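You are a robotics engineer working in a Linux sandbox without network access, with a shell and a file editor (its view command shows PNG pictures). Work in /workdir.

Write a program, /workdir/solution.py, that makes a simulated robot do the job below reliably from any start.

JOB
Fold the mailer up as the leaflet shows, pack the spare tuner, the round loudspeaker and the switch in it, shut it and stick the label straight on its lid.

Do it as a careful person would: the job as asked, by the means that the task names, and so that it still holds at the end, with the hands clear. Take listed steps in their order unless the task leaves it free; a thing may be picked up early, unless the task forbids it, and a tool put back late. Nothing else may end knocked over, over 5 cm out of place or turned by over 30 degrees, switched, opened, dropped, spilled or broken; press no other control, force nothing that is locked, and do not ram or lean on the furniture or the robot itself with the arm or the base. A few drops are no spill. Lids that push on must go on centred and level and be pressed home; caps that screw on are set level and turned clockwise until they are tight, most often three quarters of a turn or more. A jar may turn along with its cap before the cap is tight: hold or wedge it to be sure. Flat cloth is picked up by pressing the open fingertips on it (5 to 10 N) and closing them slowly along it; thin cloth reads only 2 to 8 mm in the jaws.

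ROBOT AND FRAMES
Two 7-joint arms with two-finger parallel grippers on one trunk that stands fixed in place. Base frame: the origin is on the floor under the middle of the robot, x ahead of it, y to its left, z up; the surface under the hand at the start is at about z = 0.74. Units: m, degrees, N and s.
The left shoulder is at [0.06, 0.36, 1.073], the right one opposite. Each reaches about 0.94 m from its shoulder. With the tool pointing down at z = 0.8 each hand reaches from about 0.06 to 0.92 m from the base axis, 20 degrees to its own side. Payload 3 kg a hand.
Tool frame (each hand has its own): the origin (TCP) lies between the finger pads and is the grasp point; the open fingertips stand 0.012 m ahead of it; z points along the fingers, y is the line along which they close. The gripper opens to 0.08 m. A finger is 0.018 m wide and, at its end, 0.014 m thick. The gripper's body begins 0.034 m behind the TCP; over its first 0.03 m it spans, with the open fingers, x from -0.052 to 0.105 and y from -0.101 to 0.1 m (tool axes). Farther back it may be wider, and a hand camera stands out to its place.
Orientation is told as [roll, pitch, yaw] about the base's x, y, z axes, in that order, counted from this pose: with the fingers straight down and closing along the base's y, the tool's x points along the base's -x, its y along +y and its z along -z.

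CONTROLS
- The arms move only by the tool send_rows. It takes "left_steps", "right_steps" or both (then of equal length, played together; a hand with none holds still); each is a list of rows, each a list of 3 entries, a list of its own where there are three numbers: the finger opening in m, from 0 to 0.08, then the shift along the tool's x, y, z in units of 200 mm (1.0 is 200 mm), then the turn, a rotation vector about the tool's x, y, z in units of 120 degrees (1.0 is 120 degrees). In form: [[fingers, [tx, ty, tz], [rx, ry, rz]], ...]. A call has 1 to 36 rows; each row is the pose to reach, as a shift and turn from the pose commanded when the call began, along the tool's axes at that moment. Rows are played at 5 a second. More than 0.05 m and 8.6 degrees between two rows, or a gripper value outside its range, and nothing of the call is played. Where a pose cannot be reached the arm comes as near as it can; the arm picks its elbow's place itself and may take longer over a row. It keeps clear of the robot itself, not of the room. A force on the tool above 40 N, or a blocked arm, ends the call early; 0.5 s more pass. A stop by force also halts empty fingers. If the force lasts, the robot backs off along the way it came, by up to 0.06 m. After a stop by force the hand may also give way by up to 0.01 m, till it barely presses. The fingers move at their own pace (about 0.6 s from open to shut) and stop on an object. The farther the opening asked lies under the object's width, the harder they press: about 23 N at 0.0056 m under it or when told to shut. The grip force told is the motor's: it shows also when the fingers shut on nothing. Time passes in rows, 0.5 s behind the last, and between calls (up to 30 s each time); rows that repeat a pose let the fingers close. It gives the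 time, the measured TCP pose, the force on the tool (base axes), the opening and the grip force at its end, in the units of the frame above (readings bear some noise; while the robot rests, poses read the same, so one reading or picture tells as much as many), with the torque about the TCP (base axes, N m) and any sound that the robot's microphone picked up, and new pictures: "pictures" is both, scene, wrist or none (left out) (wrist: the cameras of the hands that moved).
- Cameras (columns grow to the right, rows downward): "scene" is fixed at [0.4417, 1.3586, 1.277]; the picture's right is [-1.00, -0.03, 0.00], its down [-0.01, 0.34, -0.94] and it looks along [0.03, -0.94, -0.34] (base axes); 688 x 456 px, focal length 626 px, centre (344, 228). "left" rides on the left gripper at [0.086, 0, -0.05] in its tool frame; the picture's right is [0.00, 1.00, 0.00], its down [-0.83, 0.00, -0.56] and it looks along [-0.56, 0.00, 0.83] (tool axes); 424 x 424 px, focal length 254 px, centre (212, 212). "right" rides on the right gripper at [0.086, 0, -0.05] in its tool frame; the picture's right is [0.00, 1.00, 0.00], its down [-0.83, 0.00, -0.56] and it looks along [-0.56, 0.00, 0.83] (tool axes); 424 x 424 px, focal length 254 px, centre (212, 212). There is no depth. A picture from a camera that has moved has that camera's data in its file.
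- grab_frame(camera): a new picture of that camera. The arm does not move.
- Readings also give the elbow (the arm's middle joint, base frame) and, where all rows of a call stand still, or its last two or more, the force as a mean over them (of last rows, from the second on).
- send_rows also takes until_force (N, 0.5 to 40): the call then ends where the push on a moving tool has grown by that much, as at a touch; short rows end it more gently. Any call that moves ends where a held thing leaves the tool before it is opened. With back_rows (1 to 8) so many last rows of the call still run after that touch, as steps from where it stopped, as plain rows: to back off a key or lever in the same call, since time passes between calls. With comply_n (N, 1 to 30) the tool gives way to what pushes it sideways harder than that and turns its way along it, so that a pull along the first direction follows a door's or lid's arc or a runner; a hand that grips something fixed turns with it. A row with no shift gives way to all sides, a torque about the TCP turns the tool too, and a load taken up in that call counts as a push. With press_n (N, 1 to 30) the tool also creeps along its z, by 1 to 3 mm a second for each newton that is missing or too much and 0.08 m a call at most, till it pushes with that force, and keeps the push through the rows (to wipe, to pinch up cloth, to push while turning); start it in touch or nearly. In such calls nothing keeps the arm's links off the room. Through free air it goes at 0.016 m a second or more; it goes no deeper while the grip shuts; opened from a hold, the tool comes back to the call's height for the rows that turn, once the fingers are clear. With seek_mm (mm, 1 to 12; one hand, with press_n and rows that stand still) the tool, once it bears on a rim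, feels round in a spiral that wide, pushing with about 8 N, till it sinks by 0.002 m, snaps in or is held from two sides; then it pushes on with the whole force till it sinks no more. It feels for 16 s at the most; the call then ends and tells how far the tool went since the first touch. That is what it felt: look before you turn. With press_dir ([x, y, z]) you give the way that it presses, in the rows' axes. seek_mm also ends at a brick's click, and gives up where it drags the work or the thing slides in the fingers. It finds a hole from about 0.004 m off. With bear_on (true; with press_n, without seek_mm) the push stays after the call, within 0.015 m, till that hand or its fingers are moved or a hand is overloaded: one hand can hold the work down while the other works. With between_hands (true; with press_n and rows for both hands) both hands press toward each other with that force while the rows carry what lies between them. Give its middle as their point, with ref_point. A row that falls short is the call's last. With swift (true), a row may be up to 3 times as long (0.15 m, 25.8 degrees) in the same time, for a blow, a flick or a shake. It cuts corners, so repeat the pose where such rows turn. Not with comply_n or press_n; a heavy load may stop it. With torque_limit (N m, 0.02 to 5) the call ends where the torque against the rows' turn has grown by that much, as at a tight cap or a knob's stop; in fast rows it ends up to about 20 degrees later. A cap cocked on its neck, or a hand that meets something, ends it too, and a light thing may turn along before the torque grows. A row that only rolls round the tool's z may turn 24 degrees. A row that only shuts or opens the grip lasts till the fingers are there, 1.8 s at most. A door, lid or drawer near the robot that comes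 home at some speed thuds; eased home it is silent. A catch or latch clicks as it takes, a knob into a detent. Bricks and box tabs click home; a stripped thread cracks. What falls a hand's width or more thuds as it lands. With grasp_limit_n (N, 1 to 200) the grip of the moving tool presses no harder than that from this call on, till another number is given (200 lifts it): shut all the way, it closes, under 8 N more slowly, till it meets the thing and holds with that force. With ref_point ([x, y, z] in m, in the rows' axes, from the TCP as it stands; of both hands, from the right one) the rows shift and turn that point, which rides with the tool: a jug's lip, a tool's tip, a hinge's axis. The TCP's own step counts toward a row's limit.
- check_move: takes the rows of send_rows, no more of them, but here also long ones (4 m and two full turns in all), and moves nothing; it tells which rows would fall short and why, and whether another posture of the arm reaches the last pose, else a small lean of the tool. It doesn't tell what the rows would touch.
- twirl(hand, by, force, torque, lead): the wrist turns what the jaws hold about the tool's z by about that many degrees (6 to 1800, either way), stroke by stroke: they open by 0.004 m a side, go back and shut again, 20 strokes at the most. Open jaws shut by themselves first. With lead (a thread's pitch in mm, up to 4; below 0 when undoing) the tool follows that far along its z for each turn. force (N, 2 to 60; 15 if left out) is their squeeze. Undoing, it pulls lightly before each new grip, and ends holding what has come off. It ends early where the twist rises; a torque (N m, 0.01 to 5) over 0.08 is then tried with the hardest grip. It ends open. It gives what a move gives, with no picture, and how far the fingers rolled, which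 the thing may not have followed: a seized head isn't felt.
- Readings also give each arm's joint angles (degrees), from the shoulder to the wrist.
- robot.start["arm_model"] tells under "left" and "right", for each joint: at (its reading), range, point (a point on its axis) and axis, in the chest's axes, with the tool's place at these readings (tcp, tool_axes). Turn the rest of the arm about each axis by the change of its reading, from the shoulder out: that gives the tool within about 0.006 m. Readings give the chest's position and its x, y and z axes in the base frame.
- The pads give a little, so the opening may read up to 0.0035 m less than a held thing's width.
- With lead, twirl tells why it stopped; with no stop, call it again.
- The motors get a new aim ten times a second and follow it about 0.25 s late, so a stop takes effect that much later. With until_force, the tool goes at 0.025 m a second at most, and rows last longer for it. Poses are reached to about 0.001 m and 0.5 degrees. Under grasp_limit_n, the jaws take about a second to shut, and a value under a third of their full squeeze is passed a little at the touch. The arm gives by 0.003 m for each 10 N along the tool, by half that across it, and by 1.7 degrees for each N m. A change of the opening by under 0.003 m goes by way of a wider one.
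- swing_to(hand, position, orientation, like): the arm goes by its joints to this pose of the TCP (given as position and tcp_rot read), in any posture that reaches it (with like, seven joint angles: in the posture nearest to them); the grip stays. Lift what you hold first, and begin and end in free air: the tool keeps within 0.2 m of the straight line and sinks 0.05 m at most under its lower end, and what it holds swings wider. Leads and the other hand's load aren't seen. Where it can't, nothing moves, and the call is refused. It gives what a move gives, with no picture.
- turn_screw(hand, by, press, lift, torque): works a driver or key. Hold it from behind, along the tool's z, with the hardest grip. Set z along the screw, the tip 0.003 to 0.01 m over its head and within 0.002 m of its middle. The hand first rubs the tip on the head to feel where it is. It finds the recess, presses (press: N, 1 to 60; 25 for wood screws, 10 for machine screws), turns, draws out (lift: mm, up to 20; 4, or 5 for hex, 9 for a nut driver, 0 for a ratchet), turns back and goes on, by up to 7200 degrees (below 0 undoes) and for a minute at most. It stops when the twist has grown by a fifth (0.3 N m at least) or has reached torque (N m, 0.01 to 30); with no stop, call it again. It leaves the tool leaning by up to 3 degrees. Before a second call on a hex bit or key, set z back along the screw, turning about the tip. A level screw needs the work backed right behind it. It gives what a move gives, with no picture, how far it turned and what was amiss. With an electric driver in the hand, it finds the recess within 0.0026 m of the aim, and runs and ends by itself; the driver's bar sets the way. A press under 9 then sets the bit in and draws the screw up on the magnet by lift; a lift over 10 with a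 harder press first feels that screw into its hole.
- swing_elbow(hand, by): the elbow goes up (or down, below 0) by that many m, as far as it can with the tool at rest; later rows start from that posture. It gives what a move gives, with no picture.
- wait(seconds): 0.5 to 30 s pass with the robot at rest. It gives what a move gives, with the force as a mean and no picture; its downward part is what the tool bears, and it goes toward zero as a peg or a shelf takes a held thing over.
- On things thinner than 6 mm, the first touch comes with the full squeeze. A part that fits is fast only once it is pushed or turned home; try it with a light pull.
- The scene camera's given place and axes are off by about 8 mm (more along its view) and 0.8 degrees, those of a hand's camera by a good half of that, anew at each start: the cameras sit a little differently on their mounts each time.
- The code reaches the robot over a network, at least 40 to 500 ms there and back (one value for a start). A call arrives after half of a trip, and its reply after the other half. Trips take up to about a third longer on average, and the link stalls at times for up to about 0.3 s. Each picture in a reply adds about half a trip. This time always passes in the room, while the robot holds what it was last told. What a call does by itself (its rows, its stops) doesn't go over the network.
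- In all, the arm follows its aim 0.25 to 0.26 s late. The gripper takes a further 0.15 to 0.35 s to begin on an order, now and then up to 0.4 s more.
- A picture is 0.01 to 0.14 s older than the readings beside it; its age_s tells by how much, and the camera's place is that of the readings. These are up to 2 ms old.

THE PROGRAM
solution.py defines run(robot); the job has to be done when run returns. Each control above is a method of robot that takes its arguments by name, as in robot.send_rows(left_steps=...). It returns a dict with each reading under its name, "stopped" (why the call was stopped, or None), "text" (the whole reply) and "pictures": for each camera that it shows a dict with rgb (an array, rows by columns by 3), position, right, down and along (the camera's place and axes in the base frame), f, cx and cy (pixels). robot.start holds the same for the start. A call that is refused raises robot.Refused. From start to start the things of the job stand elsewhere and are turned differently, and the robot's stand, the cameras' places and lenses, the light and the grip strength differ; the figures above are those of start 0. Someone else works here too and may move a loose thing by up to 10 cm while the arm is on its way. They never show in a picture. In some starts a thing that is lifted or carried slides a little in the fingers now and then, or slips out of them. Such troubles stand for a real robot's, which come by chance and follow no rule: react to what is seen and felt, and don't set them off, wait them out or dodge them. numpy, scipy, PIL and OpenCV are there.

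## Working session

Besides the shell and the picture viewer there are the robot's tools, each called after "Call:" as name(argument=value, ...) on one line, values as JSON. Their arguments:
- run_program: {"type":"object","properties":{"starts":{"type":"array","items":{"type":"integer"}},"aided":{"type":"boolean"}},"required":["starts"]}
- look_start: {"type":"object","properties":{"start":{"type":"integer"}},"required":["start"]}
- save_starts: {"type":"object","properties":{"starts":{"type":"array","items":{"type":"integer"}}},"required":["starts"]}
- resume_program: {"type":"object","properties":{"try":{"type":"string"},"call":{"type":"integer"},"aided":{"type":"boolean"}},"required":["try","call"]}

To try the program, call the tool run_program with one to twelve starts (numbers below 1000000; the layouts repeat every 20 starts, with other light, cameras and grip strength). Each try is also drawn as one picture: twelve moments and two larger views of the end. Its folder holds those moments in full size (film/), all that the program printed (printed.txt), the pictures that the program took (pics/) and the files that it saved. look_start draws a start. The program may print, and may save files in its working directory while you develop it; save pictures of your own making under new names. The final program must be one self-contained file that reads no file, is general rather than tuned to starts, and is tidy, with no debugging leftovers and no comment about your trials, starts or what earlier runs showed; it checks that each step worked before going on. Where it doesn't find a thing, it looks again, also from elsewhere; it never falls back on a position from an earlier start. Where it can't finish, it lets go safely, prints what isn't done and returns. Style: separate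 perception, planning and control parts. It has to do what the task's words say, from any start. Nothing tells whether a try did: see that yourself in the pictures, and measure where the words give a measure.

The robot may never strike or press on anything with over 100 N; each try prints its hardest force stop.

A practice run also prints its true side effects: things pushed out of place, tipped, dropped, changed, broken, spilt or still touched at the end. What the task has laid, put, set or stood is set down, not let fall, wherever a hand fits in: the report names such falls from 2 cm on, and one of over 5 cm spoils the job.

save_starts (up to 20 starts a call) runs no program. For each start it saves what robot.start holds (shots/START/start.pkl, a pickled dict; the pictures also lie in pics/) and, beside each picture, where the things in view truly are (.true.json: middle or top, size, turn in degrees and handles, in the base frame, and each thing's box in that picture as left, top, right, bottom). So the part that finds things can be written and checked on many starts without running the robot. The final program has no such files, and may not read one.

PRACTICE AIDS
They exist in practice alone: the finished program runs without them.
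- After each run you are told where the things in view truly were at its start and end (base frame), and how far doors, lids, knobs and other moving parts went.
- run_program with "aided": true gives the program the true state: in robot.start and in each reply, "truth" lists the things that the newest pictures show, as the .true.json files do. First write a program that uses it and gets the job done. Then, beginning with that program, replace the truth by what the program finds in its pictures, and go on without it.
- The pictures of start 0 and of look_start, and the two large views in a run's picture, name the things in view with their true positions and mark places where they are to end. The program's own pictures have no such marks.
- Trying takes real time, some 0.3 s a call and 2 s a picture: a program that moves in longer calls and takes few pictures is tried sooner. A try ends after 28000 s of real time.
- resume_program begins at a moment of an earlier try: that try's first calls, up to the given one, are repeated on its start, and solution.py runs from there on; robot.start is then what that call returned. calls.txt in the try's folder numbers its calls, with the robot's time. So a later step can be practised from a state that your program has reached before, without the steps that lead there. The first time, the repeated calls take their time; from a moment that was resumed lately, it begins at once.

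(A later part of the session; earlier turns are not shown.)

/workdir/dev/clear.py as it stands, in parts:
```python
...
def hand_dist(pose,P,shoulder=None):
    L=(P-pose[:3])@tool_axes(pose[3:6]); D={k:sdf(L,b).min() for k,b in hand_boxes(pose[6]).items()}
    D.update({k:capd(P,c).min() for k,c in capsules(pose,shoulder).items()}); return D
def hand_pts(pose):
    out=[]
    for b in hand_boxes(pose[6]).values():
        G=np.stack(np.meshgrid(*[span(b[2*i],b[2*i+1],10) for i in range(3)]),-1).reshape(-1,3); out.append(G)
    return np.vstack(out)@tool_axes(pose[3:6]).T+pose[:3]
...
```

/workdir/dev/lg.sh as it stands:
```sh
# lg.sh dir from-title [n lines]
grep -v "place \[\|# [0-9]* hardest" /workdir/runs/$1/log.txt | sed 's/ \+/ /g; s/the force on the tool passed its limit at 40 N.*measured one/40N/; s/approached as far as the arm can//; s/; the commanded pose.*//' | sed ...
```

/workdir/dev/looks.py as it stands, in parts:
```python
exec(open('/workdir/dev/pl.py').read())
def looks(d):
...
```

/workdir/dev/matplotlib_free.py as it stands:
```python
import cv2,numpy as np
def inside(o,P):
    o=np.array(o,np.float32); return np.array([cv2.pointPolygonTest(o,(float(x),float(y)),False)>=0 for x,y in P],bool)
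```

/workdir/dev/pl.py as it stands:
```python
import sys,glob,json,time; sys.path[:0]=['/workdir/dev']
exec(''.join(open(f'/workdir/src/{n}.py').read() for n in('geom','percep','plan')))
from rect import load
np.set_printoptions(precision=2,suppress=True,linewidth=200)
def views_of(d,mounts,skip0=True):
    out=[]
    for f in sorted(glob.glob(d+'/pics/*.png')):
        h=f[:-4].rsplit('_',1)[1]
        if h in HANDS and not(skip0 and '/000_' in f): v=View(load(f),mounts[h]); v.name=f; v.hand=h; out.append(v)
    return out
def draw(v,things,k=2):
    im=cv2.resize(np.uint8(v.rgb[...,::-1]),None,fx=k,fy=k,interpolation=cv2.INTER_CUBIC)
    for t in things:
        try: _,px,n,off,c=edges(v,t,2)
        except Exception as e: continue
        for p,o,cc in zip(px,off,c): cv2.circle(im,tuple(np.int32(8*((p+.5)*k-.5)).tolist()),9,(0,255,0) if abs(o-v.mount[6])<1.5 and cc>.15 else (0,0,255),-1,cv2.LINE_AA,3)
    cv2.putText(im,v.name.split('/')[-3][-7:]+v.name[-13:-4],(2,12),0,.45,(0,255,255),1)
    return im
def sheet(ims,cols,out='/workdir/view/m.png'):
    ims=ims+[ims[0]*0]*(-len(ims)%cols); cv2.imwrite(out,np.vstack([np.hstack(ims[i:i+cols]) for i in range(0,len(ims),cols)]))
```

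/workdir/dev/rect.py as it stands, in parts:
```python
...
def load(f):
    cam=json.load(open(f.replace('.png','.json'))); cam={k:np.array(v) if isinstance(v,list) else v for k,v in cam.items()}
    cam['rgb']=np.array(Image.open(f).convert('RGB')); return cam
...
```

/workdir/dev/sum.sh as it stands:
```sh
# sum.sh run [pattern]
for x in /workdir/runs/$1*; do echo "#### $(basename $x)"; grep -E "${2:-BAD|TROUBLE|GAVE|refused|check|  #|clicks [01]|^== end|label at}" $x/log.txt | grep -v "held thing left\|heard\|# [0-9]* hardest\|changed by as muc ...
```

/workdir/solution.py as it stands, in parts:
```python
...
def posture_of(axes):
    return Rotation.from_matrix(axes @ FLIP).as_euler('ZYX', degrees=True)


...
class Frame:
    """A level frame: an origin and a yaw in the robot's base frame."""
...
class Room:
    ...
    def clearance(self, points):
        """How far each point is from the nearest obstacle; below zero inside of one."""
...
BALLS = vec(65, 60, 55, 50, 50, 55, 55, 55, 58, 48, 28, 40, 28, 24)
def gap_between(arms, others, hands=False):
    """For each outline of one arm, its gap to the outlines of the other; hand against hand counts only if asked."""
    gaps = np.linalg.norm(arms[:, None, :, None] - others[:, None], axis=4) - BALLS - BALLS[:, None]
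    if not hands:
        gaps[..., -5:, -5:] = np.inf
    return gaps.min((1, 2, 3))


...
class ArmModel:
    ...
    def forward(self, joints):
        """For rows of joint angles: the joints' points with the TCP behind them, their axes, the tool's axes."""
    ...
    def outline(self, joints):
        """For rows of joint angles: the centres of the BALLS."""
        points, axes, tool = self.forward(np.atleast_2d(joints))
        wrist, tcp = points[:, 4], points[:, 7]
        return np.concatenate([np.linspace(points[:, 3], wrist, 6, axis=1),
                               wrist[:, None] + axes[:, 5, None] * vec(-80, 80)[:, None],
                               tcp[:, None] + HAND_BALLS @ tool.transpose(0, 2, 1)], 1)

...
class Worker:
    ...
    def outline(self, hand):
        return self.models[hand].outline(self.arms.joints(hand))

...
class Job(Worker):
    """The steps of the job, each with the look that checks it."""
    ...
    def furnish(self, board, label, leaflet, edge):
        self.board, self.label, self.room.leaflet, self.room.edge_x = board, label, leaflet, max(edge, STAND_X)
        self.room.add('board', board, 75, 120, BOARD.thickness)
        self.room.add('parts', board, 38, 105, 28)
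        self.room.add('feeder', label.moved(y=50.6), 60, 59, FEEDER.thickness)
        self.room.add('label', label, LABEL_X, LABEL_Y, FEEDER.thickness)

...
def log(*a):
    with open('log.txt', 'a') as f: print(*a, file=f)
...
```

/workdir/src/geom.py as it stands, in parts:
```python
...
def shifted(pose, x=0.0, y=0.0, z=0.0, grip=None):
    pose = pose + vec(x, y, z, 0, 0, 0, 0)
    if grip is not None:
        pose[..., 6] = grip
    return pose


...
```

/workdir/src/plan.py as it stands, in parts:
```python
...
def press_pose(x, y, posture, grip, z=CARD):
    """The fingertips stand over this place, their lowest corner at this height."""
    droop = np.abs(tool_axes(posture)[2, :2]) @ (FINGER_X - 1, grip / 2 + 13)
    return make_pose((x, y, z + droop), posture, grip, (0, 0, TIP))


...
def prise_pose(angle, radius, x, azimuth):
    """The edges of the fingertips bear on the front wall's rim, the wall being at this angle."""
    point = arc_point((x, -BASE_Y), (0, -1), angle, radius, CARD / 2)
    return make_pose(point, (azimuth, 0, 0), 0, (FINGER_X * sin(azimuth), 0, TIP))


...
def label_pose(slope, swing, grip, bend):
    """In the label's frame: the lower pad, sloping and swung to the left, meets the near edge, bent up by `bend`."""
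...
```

```bash
cd /workdir && W=190 sh dev/lg.sh 072_start2 'raise the front' 48; W=190 sh dev/lg.sh 072_start3 'stick the' 11 | tail -4
```

```text
== raise the front wall call 26 clock 39.6
 lifter [(19.8, 'left', -40, 90), (21.3, 'left', -55, -90), (23.1, 'right', -28, -90)]
 lifter left -40 90
 posture right [ -11. -21. 52. 137. 25. 71. -159.] strain 7.8 [0. 0. 0. 0. 0. 0. 0.1 0. 0.1 0. ]
 posture left [-44. 47. 119. 146. -43. 68. -70.] strain 8.5 [0.1 0.2 7.8 0. 0. 0. 0.1 0. 0.3 0. ]
[34] pressed r:[10. 28.8 16.6] F[6.8 -7.9 27.2] g80.0 | d(0.8,-0.1,0.5) z-0 
[37] edge l:[-40.4 -116.7 13.7] F[0.1 -3.5 -0.3] g0.0 | d(0.8,0.7,0.5) z-0 
[38] edge l:[-40.3 -115. 13.8] F[-1.1 -7. 0.1] g0.0 | d(0.3,2.3,0.2) z-0 
[39] edge l:[-41. -113.1 14.3] F[-2.1 -10.6 -0.3] g0.0 | d(0.1,3.7,-0.1) z-0 
[40] edge l:[-41.7 -110.7 14.3] F[-2.5 -13.7 0.2] g0.0 | d(0.1,5.9,-0.5) z-0 
[41] edge l:[-42.1 -109.4 14.2] F[-3.4 -15.2 0.1] g0.0 | d(0.0,7.1,-0.8) z-0 
 # 42 stopped in row 4 (right hand): 40N
 # 43 stopped in row 10 (right hand): 40N
[44] edge l:[-40. -104.3 13.8] F[-1.4 -7.6 0.9] g0.0 | d(0.7,12.5,-0.3) z-0 
 # 46 left hand out of reach, : row 12 (row 12: the arm would meet the other arm; short by 0.003 m and 0.0 degrees)
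TROUBLE left hand out of reach,  [ 72.7 17.5 -4.3 152.6 6.5 10.2 -113. ] [ 1.4 31. 36.3 141.5 -23.2 27.2 -126.6]
 # 48 stopped in row 3 (right hand): 40N
 # 49 left hand out of reach, : row 1 (row 1: the arm would meet the other arm; short by 0.013 m and 0.0 degrees)
 # 50 left hand out of reach, : row 1 (row 1: the arm would meet the other arm; short by 0.038 m and 0.0 degrees)
[60] LOCATED 0.99 d(0.4,-0.1,0.5) fw=6/6
 lifter [(22.5, 'left', -55, -90), (23.2, 'left', -40, 90), (23.9, 'right', 28, -90)]
 lifter left -40 90
 posture right [ -13. -18. 53. 136. 24. 71. -158.] strain 7.2 [0. 0. 0. 0. 0. 0. 0.1 0. 0.1 0. ]
 posture left [-41. 53. 117. 146. -49. 73. -70.] strain 8.6 [0.1 0. 8.1 0. 0. 0. 0. 0. 0.3 0. ]
 # 67 left hand out of reach, : row 5 (row 5: the arm would meet the other arm; short by 0.024 m and 0.0 degrees)
TROUBLE left hand out of reach,  [-28.5 46. 89. 151. -65.4 52.3 -63.3] [ 0.1 30.4 37.4 141. -21. 28.7 -127.6]
[80] LOCATED 0.99 d(0.5,-0.2,0.5) fw=6/5
 lifter [(22.5, 'left', -55, -90), (23.2, 'left', -40, 90), (23.7, 'right', 28, -90)]
 lifter right 28 -90
 posture left [ -32. 37. 92. 121. -25. 69. -104.] strain 6.8 [0. 0. 0. 0. 0. 0. 0.2 0. 0.1 0. ]
 posture right [ 60. -40. 2. 162. 2. 58. 58.] strain 6.4 [3.5 0.2 0.9 0.6 0. 0. 0.3 0.9 0. 0. ]
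[88] pressed l:[14.1 29.7 16.7] F[-4.2 -3. 24.2] g79.9 | d(0.6,-0.2,0.5) z-0 fw=6
[91] edge r:[27.9 -116.9 14.4] F[-1.2 -3.7 0.1] g0.0 | d(0.9,-0.2,0.6) z-0 fw=6
[92] edge r:[28.9 -115.5 14. ] F[-0.1 -9.3 1.1] g0.0 | d(1.3,1.0,0.7) z-0 fw=6
 # 93 stopped in row 5 (left hand): 40N
[94] edge r:[28.9 -110.6 13.2] F[-0.2 -6.2 1.1] g0.0 | d(1.8,5.9,0.6) z-0 fw=6
[95] edge r:[29. -109.7 12.8] F[1.4 -14.3 1.2] g0.0 | d(2.1,6.8,0.5) z-0 fw=6
[96] edge r:[29.1 -108.7 13. ] F[0.8 -16. 1.2] g0.0 | d(2.0,7.8,0.5) z-0 fw=6
[97] edge r:[29.4 -107.8 12.4] F[2. -19.5 3. ] g0.0 | d(2.1,8.8,0.5) z-0 fw=5
[98] prised r:[29.5 -91.8 47. ] F[1.5 -11.3 4.5] g0.0 | d(2.2,9.4,0.6) z-0 fw=46
[99] released r:[28.8 -113.1 27.4] F[0.3 -0.4 -0.4] g0.0 | d(2.2,9.4,0.6) z-0 fw=20
 posture left [ -26. 54. 90. 108. -48. 81. -100.] strain 5.9 [0. 0. 0. 0. 0. 0. 0.1 0. 0.1 0. ]
[107] pressed l:[15. 131.6 16.1] F[-7.1 -4.7 19.9] g79.6 | d(2.0,7.5,0.4) z0 fw=20
 posture right [ 60. -40. 2. 163. 2. 58. 58.] strain 6.3 [3.5 0.2 0.5 0.6 0. 0. 0.4 0.9 0. 0. ]
[112] over r:[28.9 -27. 42.9] F[0.1 0.1 -0.2] g0.0 | d(2.2,7.8,0.3) z0 fw=20
[124] LOCATED 0.99 d(0.8,-0.1,0.5) fw=20/21
GAVE UP three attempts failed
[638] 1547.8 laid [ -4.6 -26. 20.2] F[0.3 0. 0. ] g0.4 label [-1.1 -3.2 11.5] -1 tilt 6 [0.796, 0.817]
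[643] pressed l:[15. 30. 72.] F[-2.7 -1.2 9.2] g14.4 | d(0.8,-0.8,-0.3) z-0 bw=91 fw=89 llw=98 l=91 rfe=90 riw=97 rlw=94 row=90 rwt=82 tf=88
[645] 1564.3 off [ -4.6 -50.6 38.1] F[ 0. -0.1 0.1] g5.9 label [ -1.8 -27.2 19.5] 0 tilt 33 [0.796, 0.834]
== press the label down call 652 clock 1576.8
```

```bash
cd /workdir && cat dev/clear.py | head -60; grep TROUBLE runs/072_start4/log.txt | sed 's/.*measured one//' | cut -c1-150; cat > /tmp/a.py <<'E'
import pickle,json,re,numpy as np
G={}; exec(open('/workdir/solution.py').read(),G); globals().update(G)
def setup(s,run,title):
    st=pickle.load(open(f'shots/{s}/start.pkl','rb'))
    class Fake: start=st
    m=[json.loads(l) for l in open(f'runs/{run}_start{s}/marks.txt') if title in json.loads(l)['name']][0]
    job=Job(Fake()); job.room.wall_y=m['wall']; job.furnish(Frame(*m['board']),Frame(*m['label']),Frame(*m['leaflet']),m['edge']); job.box=Frame(*m['box']); job.angles=m['angles']; return job
def troubles(s,run):
    return [[np.array(x.split(),float) for x in re.findall(r'\[([-\d. ]+)\]',l)] for l in open(f'runs/{run}_start{s}/log.txt') if l.startswith('TROUBLE')]
if __name__=='__main__':
    job=setup(2,'072','front')
    for l,r in troubles(2,'072'):
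        a,b=job.models['left'].outline(l),job.models['right'].outline(r)
        g=np.linalg.norm(a[0][:,None]-b[0],axis=2)-BALLS-BALLS[:,None]; print(gap_between(a,b),np.unravel_index(g.argmin(),g.shape),g.min())
    job=setup(4,'072','close the right'); T=troubles(4,'072'); print(job.room.wall_y, job.label.origin, job.room.leaflet.origin,job.room.leaflet.yaw)
    o=job.models['right'].outline(T[1][1])[0]; print(np.c_[o,job.room.clearance(o)-BALLS].round()[:10])
    L=[json.loads(l) for l in open('runs/072_start4/looks.txt')]; print([l['true'] for l in L if l['call'] in (229,463)])
    o=job.models['left'].outline(T[2][0])[0]; print(job.models['left'].forward(T[2][0][None])[0][0,7], posture_of(job.models['left'].forward(T[2][0][None])[2][0]), gap_between(o[None],job.models['right'].outline(T[2][1]),True),(job.room.clearance(o)-BALLS).round())
E
python /tmp/a.py
```

```text
import sys; sys.path.insert(0,'/workdir/src')
from geom import *
from matplotlib_free import inside
np.set_printoptions(precision=1,suppress=True,linewidth=200)
def hand_boxes(g):
    B={}
    for s,n in((1,'f+'),(-1,'f-')):
        for k,(z0,z1,t) in enumerate(((-8,12,14),(-22,-8,20),(-36,-22,26))):
            y=sorted((s*g/2,s*(g/2+t))); B[n+str(k)]=(-9,9,y[0],y[1],z0,z1)
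    B['palm']=(-18,18,-101,101,-60,-34); B['palm2']=(-24,24,-103,103,-100,-60); B['palm3']=(-32,32,-45,45,-125,-60)
    B['xbox']=(-52,-18,-17,17,-75,-36); B['cam']=(70,105,-16,16,-70,-34); B['strut']=(45,75,-8,8,-80,-55); B['strut2']=(20,50,-8,8,-92,-68)
    return B
def sdf(P,b):
    lo=np.array(b[::2]);hi=np.array(b[1::2]); q=np.maximum(lo-P,P-hi)
def capsules(pose,shoulder):
    R=tool_axes(pose[3:6]); p=pose[:3]; z=R[:,2]
    C={'wrist':(p-z*140,p-z*215,46)}
    if shoulder is not None:
        w=p-z*207; d=np.array(shoulder)-w; d[2]+=150; d-=z*(d@z); d/=np.linalg.norm(d)
        C['link6']=(w,w+d*88,58)
    return C
def capd(P,c):
    a,b,r=c; t=np.clip((P-a)@(b-a)/((b-a)@(b-a)),0,1); return np.linalg.norm(P-a-t[:,None]*(b-a),axis=1)-r
_S={}
def samples(n):
    if n not in _S:
        o=np.array(PANELS[n][3],float); X,Y=np.meshgrid(np.arange(o[:,0].min(),o[:,0].max(),5),np.arange(o[:,1].min(),o[:,1].max(),5)); P=np.c_[X.ravel(),Y.ravel()]; P=P[inside(o,P)]
        E=np.vstack([np.linspace(a,b,int(np.linalg.norm(a-b)/3)+2) for a,b in zip(o,np.roll(o,1,0))]); P=np.vstack([P,E]); _S[n]=np.c_[P,np.full(len(P),1.5)]
    return _S[n]
def card(angles,skip=()): return {n:panel_points(n,angles,samples(n)) for n in PANELS if n not in skip}
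def hand_dist(pose,P,shoulder=None):
    L=(P-pose[:3])@tool_axes(pose[3:6]); D={k:sdf(L,b).min() for k,b in hand_boxes(pose[6]).items()}
    D.update({k:capd(P,c).min() for k,c in capsules(pose,shoulder).items()}); return D
def hand_pts(pose):
    out=[]
    for b in hand_boxes(pose[6]).values():
        G=np.stack(np.meshgrid(*[span(b[2*i],b[2*i+1],10) for i in range(3)]),-1).reshape(-1,3); out.append(G)
    return np.vstack(out)@tool_axes(pose[3:6]).T+pose[:3]
def vs_card(pose,angles,lim=8,skip=(),C=None):
    out=[]
    for n,P in (C or card(angles,skip)).items():
        D=hand_dist(pose,P); F={k:v for k,v in D.items() if k[0]=='f'}; O={k:v for k,v in D.items() if k[0]!='f'}
        for E in(F,O):
            k=min(E,key=E.get)
            if E[k]-1.5<lim: out.append(f'{n}/{k}:{E[k]-1.5:.0f}')
    z=hand_pts(pose)[:,2].min()
    if z<lim: out.append(f'table:{z:.0f}')
    return out
def shoulders(xb=400,yb=0): return {'left':vec(-360+yb,60-xb,333),'right':vec(360+yb,60-xb,333)}
def vs_hand(L,R,S=shoulders()):
    D={'L:'+k:v for k,v in hand_dist(L,hand_pts(R),S['left']).items()}
    D.update({'R:'+k:v for k,v in hand_dist(R,hand_pts(L),S['right']).items()})
    for k,(a,b,r) in capsules(L,S['left']).items():
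        for j,c in capsules(R,S['right']).items(): D[k+'-'+j]=capd(np.linspace(a,b,12),c).min()-r
    k=min(D,key=D.get); return f'{k}:{D[k]:.0f}'
TROUBLE the fingers slipped off the front wall [ -22.5   49.9   56.   134.3  -54.7   43.8 -109.7] [ 43.6  21.5  16.7 150.1 -33.4  10.8 -81.2]
 [ 51.6 -59.2 -44.3 156.7 -38.2  76.9  33.9] [-42.2  51.7  56.  132.7 -11.   24.3 -95.1]
 [-26.3  24.2  64.7 121.3 -88.6  76.1  38.6] [ 39.7  33.5 -11.9 126.8 -58.1  -2.8  69.4]
[-17.5] (np.int64(8), np.int64(7)) -17.49778637693794
[12.] (np.int64(12), np.int64(7)) 12.047363704741088
-592.0 [ 335.8 -244.4  815. ] [645.3 138.3 740. ] -76.84541130726446
[[ 311. -495. 1233.   32.]
 [ 343. -448. 1178.   84.]
 [ 374. -401. 1124.  136.]
 [ 406. -355. 1069.  187.]
 [ 438. -308. 1015.  150.]
 [ 470. -261.  960.   92.]
 [ 485. -322.  912.   57.]
 [ 454. -199. 1009.  140.]
 [ 554. -236.  956.  113.]
 [ 542. -204.  911.   81.]]
[[[549.0585782903108, -38.22625112869386, 740.0], -78.76753194192841], [[526.0645793691037, 60.770335378046354, 740.0], -69.85292278019635]]
[ 625.5  153.6 1010.2] [133.5   1.3 -58.3] [61.2] [529. 498. 467. 438. 393. 339. 345. 329. 301. 260. 212. 195. 235. 235.]
```

```bash
cd /workdir && cat > /tmp/b.py <<'E'
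exec(open('/workdir/dev/pl.py').read())
src=open('/workdir/dev/clear.py').read().replace('from geom import *',''); exec(src)
N={'left':None,'right':None}
def hh(a,b):
    D={'A:'+k:v for k,v in hand_dist(a,hand_pts(b)).items()}; D.update({'B:'+k:v for k,v in hand_dist(b,hand_pts(a)).items()})
    k=min(D,key=D.get); return f'{k}:{D[k]:.0f}'
for x,az in ((28,-90),(55,-90),(40,90)):
    aside=-x/4 if az>0 else x/2
    for post in ((90,15,0),(90,19,0),(-90,-24,0),(-90,-30,0)):
        for a in (aside,-x/2):
            h=press_pose(a,26,post,80); print(x,az,post,a,hh(h,shifted(prise_pose(45,50,x,az),y=6)),round(hand_pts(h)[(hand_pts(h)[:,1]>45)|(hand_pts(h)[:,1]<0)][:,2].min()),end=' | ')
        print()
for slope,swing in ((36,0.1),(36,30),(42,50),(40,50)):
    p=shifted(label_pose(slope,swing,16,20),y=-2,z=9,grip=0)
    print(slope,swing,'low',round(hand_pts(p)[:,2].min()+55.5),[ (y,hh(p,press_pose(0,y,(90,28,0),14,1)), hh(shifted(p,z=2,grip=6),press_pose(0,y,(90,28,0),14,1))) for y in (24,16,10)], hand_pts(press_pose(0,16,(90,28,0),14,1))[:,2].min())
E
python /tmp/b.py
```

```text
28 -90 (90, 15, 0) 14.0 A:xbox:33 23 | 28 -90 (90, 15, 0) -14.0 A:xbox:34 23 | 
28 -90 (90, 19, 0) 14.0 A:xbox:36 15 | 28 -90 (90, 19, 0) -14.0 A:xbox:37 15 | 
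28 -90 (-90, -24, 0) 14.0 B:xbox:-7 27 | 28 -90 (-90, -24, 0) -14.0 A:cam:9 27 | 
28 -90 (-90, -30, 0) 14.0 B:xbox:-1 23 | 28 -90 (-90, -30, 0) -14.0 B:xbox:9 23 | 
55 -90 (90, 15, 0) 27.5 A:xbox:33 23 | 55 -90 (90, 15, 0) -27.5 A:palm3:58 23 | 
55 -90 (90, 19, 0) 27.5 A:xbox:36 15 | 55 -90 (90, 19, 0) -27.5 A:xbox:61 15 | 
55 -90 (-90, -24, 0) 27.5 A:cam:-6 27 | 55 -90 (-90, -24, 0) -27.5 A:cam:23 27 | 
55 -90 (-90, -30, 0) 27.5 B:xbox:-1 23 | 55 -90 (-90, -30, 0) -27.5 A:cam:28 23 | 
40 90 (90, 15, 0) -10.0 B:cam:1 23 | 40 90 (90, 15, 0) -20.0 B:cam:1 23 | 
40 90 (90, 19, 0) -10.0 B:cam:7 15 | 40 90 (90, 19, 0) -20.0 B:cam:7 15 | 
40 90 (-90, -24, 0) -10.0 B:cam:14 27 | 40 90 (-90, -24, 0) -20.0 B:cam:14 27 | 
40 90 (-90, -30, 0) -10.0 A:cam:18 23 | 40 90 (-90, -30, 0) -20.0 B:palm3:21 23 | 
36 0.1 low 17 [(24, 'A:palm:24', 'A:palm:25'), (16, 'A:palm:18', 'A:palm:19'), (10, 'A:palm:13', 'A:palm:14')] -3.8460566659774376
36 30 low 8 [(24, 'A:palm:18', 'A:palm:19'), (16, 'A:palm:12', 'A:palm:13'), (10, 'A:palm:8', 'A:palm:9')] -3.8460566659774376
42 50 low 7 [(24, 'B:palm3:4', 'B:palm3:5'), (16, 'B:palm3:-3', 'B:palm3:-2'), (10, 'B:palm3:-3', 'B:palm3:-3')] -3.8460566659774376
40 50 low 5 [(24, 'B:palm3:8', 'B:palm3:9'), (16, 'B:palm3:1', 'B:palm3:2'), (10, 'B:palm3:-3', 'B:palm3:-3')] -3.8460566659774376
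```

```bash
cd /workdir && python - <<'E'
exec(open('/tmp/b.py').read().split('for x,az')[0])
for slope,swing in ((36,0.1),(37,30),(42,50),(42,-50)):
    p=shifted(label_pose(slope,swing,16,20),y=-2,z=9,grip=0)
    print(slope,swing,'low',round(hand_pts(p)[:,2].min()+55.5),[ (k,hh(p,press_pose(0,14,(90-k*swing,28,0),14,1))) for k in (0,0.3,0.5,-0.3)])
for x,az,a,post in ((40,90,20,(-90,-30,0)),(40,90,0,(-90,-30,0)),(40,90,-10,(90,19,0)),(28,-90,-8,(-90,-30,0)),(40,-90,-8,(-90,-30,0))):
    print(x,az,a,post,hh(press_pose(a,28,post,80),shifted(prise_pose(45,50,x,az),y=6)))
E
grep -h "prised\|released" runs/069*/log.txt runs/072*/log.txt | cut -c1-110
```

```text
36 0.1 low 17 [(0, 'A:palm:16'), (0.3, 'A:palm:16'), (0.5, 'A:palm:16'), (-0.3, 'A:palm:16')]
37 30 low 10 [(0, 'A:palm:9'), (0.3, 'A:palm:11'), (0.5, 'A:palm:12'), (-0.3, 'A:palm:8')]
42 50 low 7 [(0, 'B:palm3:-3'), (0.3, 'B:palm3:6'), (0.5, 'A:palm:8'), (-0.3, 'B:palm3:-10')]
42 -50 low 7 [(0, 'B:palm3:-3'), (0.3, 'B:palm3:6'), (0.5, 'A:palm:8'), (-0.3, 'B:palm3:-10')]
40 90 20 (-90, -30, 0) A:cam:-12
40 90 0 (-90, -30, 0) A:cam:8
40 90 -10 (90, 19, 0) B:cam:9
28 -90 -8 (-90, -30, 0) B:xbox:3
40 -90 -8 (-90, -30, 0) B:xbox:15
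[46] prised r:[27.5 -103.5 47.9] F[-3.1 -18.4 8.3] g0.0 | d(0.2,1.0,0.4) z-0 fw=40
[47] released r:[27.5 -121.8 28.4] F[0.5 -0.8 -0.5] g0.0 | d(0.3,0.9,0.4) z-0 fw=16
[46] prised r:[-28.8 -104.2 48.5] F[-4.3 -17.8 9.3] g0.3 | d(-1.3,0.1,-0.2) z-0 fw=41
[47] released r:[-28.6 -122.7 28.6] F[-0.4 0.2 0.6] g0.3 | d(-1.0,-0.2,-0.1) z-0 fw=16
[41] prised l:[-56. -102.5 47.5] F[-2.7 -16.7 8.3] g0.1 | d(-0.9,2.7,-0.1) z-0 fw=38
[42] released l:[-54.9 -122.2 27.8] F[-0.6 0.3 -0.2] g0.1 | d(-0.8,2.7,-0.1) z-0 fw=14
[44] prised r:[-28.5 -104. 49.4] F[-5.3 -15.6 7.4] g0.1 | d(-0.9,-0.3,0.1) z-0 fw=39
[45] released r:[-28.2 -123. 28.7] F[0.7 1.6 1.1] g0.1 | d(-0.9,-0.4,0.1) z-0 fw=14
[98] prised r:[29.5 -91.8 47. ] F[1.5 -11.3 4.5] g0.0 | d(2.2,9.4,0.6) z-0 fw=46
[99] released r:[28.8 -113.1 27.4] F[0.3 -0.4 -0.4] g0.0 | d(2.2,9.4,0.6) z-0 fw=20
[45] prised l:[-27. -97.8 48.8] F[-2.6 -20.6 11.4] g0.0 | d(-1.4,6.2,-0.4) z-0 fw=40
[46] released l:[-27.3 -116.4 28. ] F[0.2 -0.7 -0.2] g0.0 | d(-1.4,5.9,-0.5) z-0 fw=16
[46] prised r:[39.8 -90.6 45.5] F[-0.3 0.7 0.1] g0.0 | d(1.5,8.1,1.2) z-0 fw=11
[47] released r:[40.7 -117.1 28.1] F[-0.7 -0.2 0.4] g0.0 | d(1.5,7.8,1.2) z-0 fw=11
[75] prised r:[56.3 -93.6 46. ] F[0.8 -4. -2.1] g0.0 | d(1.5,5.1,0.3) z-0 fw=50
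[76] released r:[54.9 -117.3 28.6] F[0.2 -0.1 0.7] g0.0 | d(1.4,5.1,0.3) z-0 fw=22
```

```bash
cd /workdir && python - <<'E'
import json,glob
for d in sorted(glob.glob('runs/069*')+glob.glob('runs/072*')):
    try: L=[json.loads(l) for l in open(d+'/looks.txt')]; M=[json.loads(l) for l in open(d+'/marks.txt')]
    except: continue
    for m in M:
        if m['name'].startswith(('shut','crease','fold the left w','fold the right w')):
            T=m['truth']; print(d[5:],m['name'],'est bw %.1f'%m['angles']['back wall'],'true',[round(T['mailer '+n]['now'],1) for n in('back wall','lid','tuck flap')])
E
grep -h -A0 "alone" runs/069*/log.txt runs/072*/log.txt | cut -c1-150
```

```text
069_start0 fold the left wing est bw 90.1 true [88.4, 0.6, 1.1]
069_start0 fold the right wing est bw 92.4 true [91.0, -0.9, 1.1]
069_start0 crease the tuck flap est bw 90.0 true [90.8, -1.0, 1.0]
069_start0 shut the lid est bw 91.0 true [90.7, -0.6, 32.2]
069_start1 fold the left wing est bw 88.6 true [88.3, -1.3, 0.1]
069_start1 fold the right wing est bw 91.3 true [90.7, -1.0, 0.1]
069_start1 crease the tuck flap est bw 90.8 true [90.5, -1.2, 0.1]
069_start1 shut the lid est bw 90.0 true [90.5, -0.5, 32.4]
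072_start1 fold the left wing est bw 88.0 true [87.8, 0.5, 1.0]
072_start1 fold the right wing est bw 90.7 true [90.1, -1.1, 1.0]
072_start1 crease the tuck flap est bw 90.2 true [90.0, -1.2, 1.0]
072_start1 shut the lid est bw 81.3 true [84.0, -0.6, 56.8]
072_start3 fold the left wing est bw 89.5 true [88.4, 0.6, 1.0]
072_start3 fold the right wing est bw 89.7 true [91.1, -1.4, 1.0]
072_start3 crease the tuck flap est bw 92.2 true [91.0, -1.1, 0.9]
072_start3 shut the lid est bw 90.6 true [91.0, 1.0, 30.8]
072_start4 fold the left wing est bw 88.5 true [88.2, 0.6, 1.0]
072_start4 fold the right wing est bw 88.7 true [90.0, -1.2, 0.6]
072_start4 crease the tuck flap est bw 89.2 true [90.0, -1.0, 0.6]
072_start4 shut the lid est bw 90.7 true [89.9, 0.6, 32.4]
[510] alone r:[26.9 -50.6 129.5] F[-0.1 -1.4 2.9] g39.9 | d(-0.8,-0.5,0.3) z-0 bw=91 fw=90 llw=93 lwt=89 l=32 riw=98 rlw=98 row=90 rwt=81 tf=92
--
[484] alone r:[27.2 -50. 129.4] F[-0.2 -0.9 2.9] g39.9 | d(-0.6,-0.7,0.3) z-0 bw=91 fw=90 llw=94 lwt=91 l=32 riw=95 rlw=97 row=90 rwt=84 tf=93
--
[550] alone r:[27.9 -49.5 127.4] F[0. -0.1 -0.4] g39.8 | d(1.4,-0.7,0.3) z-0 fw=90 llw=96 lwt=90 rbe=89 riw=97 rlw=96 row=90 rwt=82 tf=57
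--
[570] alone r:[27.9 -49.1 127.6] F[0.1 -0.2 -0.2] g40.1 | d(1.2,-0.7,0.4) z-0 bw=84 fw=90 llw=96 lwt=90 rbe=89 riw=97 rlw=96 row=90 rwt=82 tf=79
--
[590] alone r:[27.8 -49.9 127.2] F[-0.2 -0.1 -0.2] g39.9 | d(1.3,-0.7,0.1) z-0 bw=84 fw=90 llw=90 lwt=90 rbe=89 riw=97 rlw=96 row=90 rwt=82 tf=71
--
[508] alone r:[26.8 -51.1 129.2] F[0.6 -1.9 3.9] g40.2 | d(-1.3,0.5,-0.1) z-0 bw=91 fw=90 llw=98 lwt=91 l=34 riw=97 rlw=94 row=90 rwt=82 tf=89
--
[539] alone r:[27.8 -48.6 127.5] F[-0. -0.4 -0.5] g40.0 | d(0.3,-0.3,-0.3) z-0 bw=91 fw=89 llw=98 lwt=91 l=91 riw=97 rlw=94 row=90 rwt=82 tf=88
--
[570] alone r:[28.1 -48.5 128.6] F[-0.2 0.2 -0.3] g40.1 | d(0.2,-0.7,-0.3) z-0 bw=91 fw=89 llw=98 lwt=91 l=91 riw=97 rlw=94 row=90 rwt=82 tf=88
--
[552] alone r:[27.3 -49.8 129.3] F[-0.3 -1.6 3. ] g39.9 | d(2.0,-1.7,-0.3) z-0 bw=90 fw=90 llw=95 lwt=91 l=33 riw=99 rlw=95 row=90 rwt=80 tf=93
--
[583] alone r:[27.9 -49.7 128.1] F[-0. -0.2 -0.1] g40.1 | d(2.0,-1.8,0.5) z-0 bw=91 fw=89 llw=95 lwt=91 l=92 riw=99 rlw=95 row=90 rwt=80 tf=88
--
[614] alone r:[27.6 -49.5 127.6] F[0.1 0.1 0. ] g40.1 | d(2.3,-1.9,0.4) z-0 bw=91 fw=89 llw=95 lwt=91 l=92 riw=99 rlw=95 row=90 rwt=80 tf=88
```

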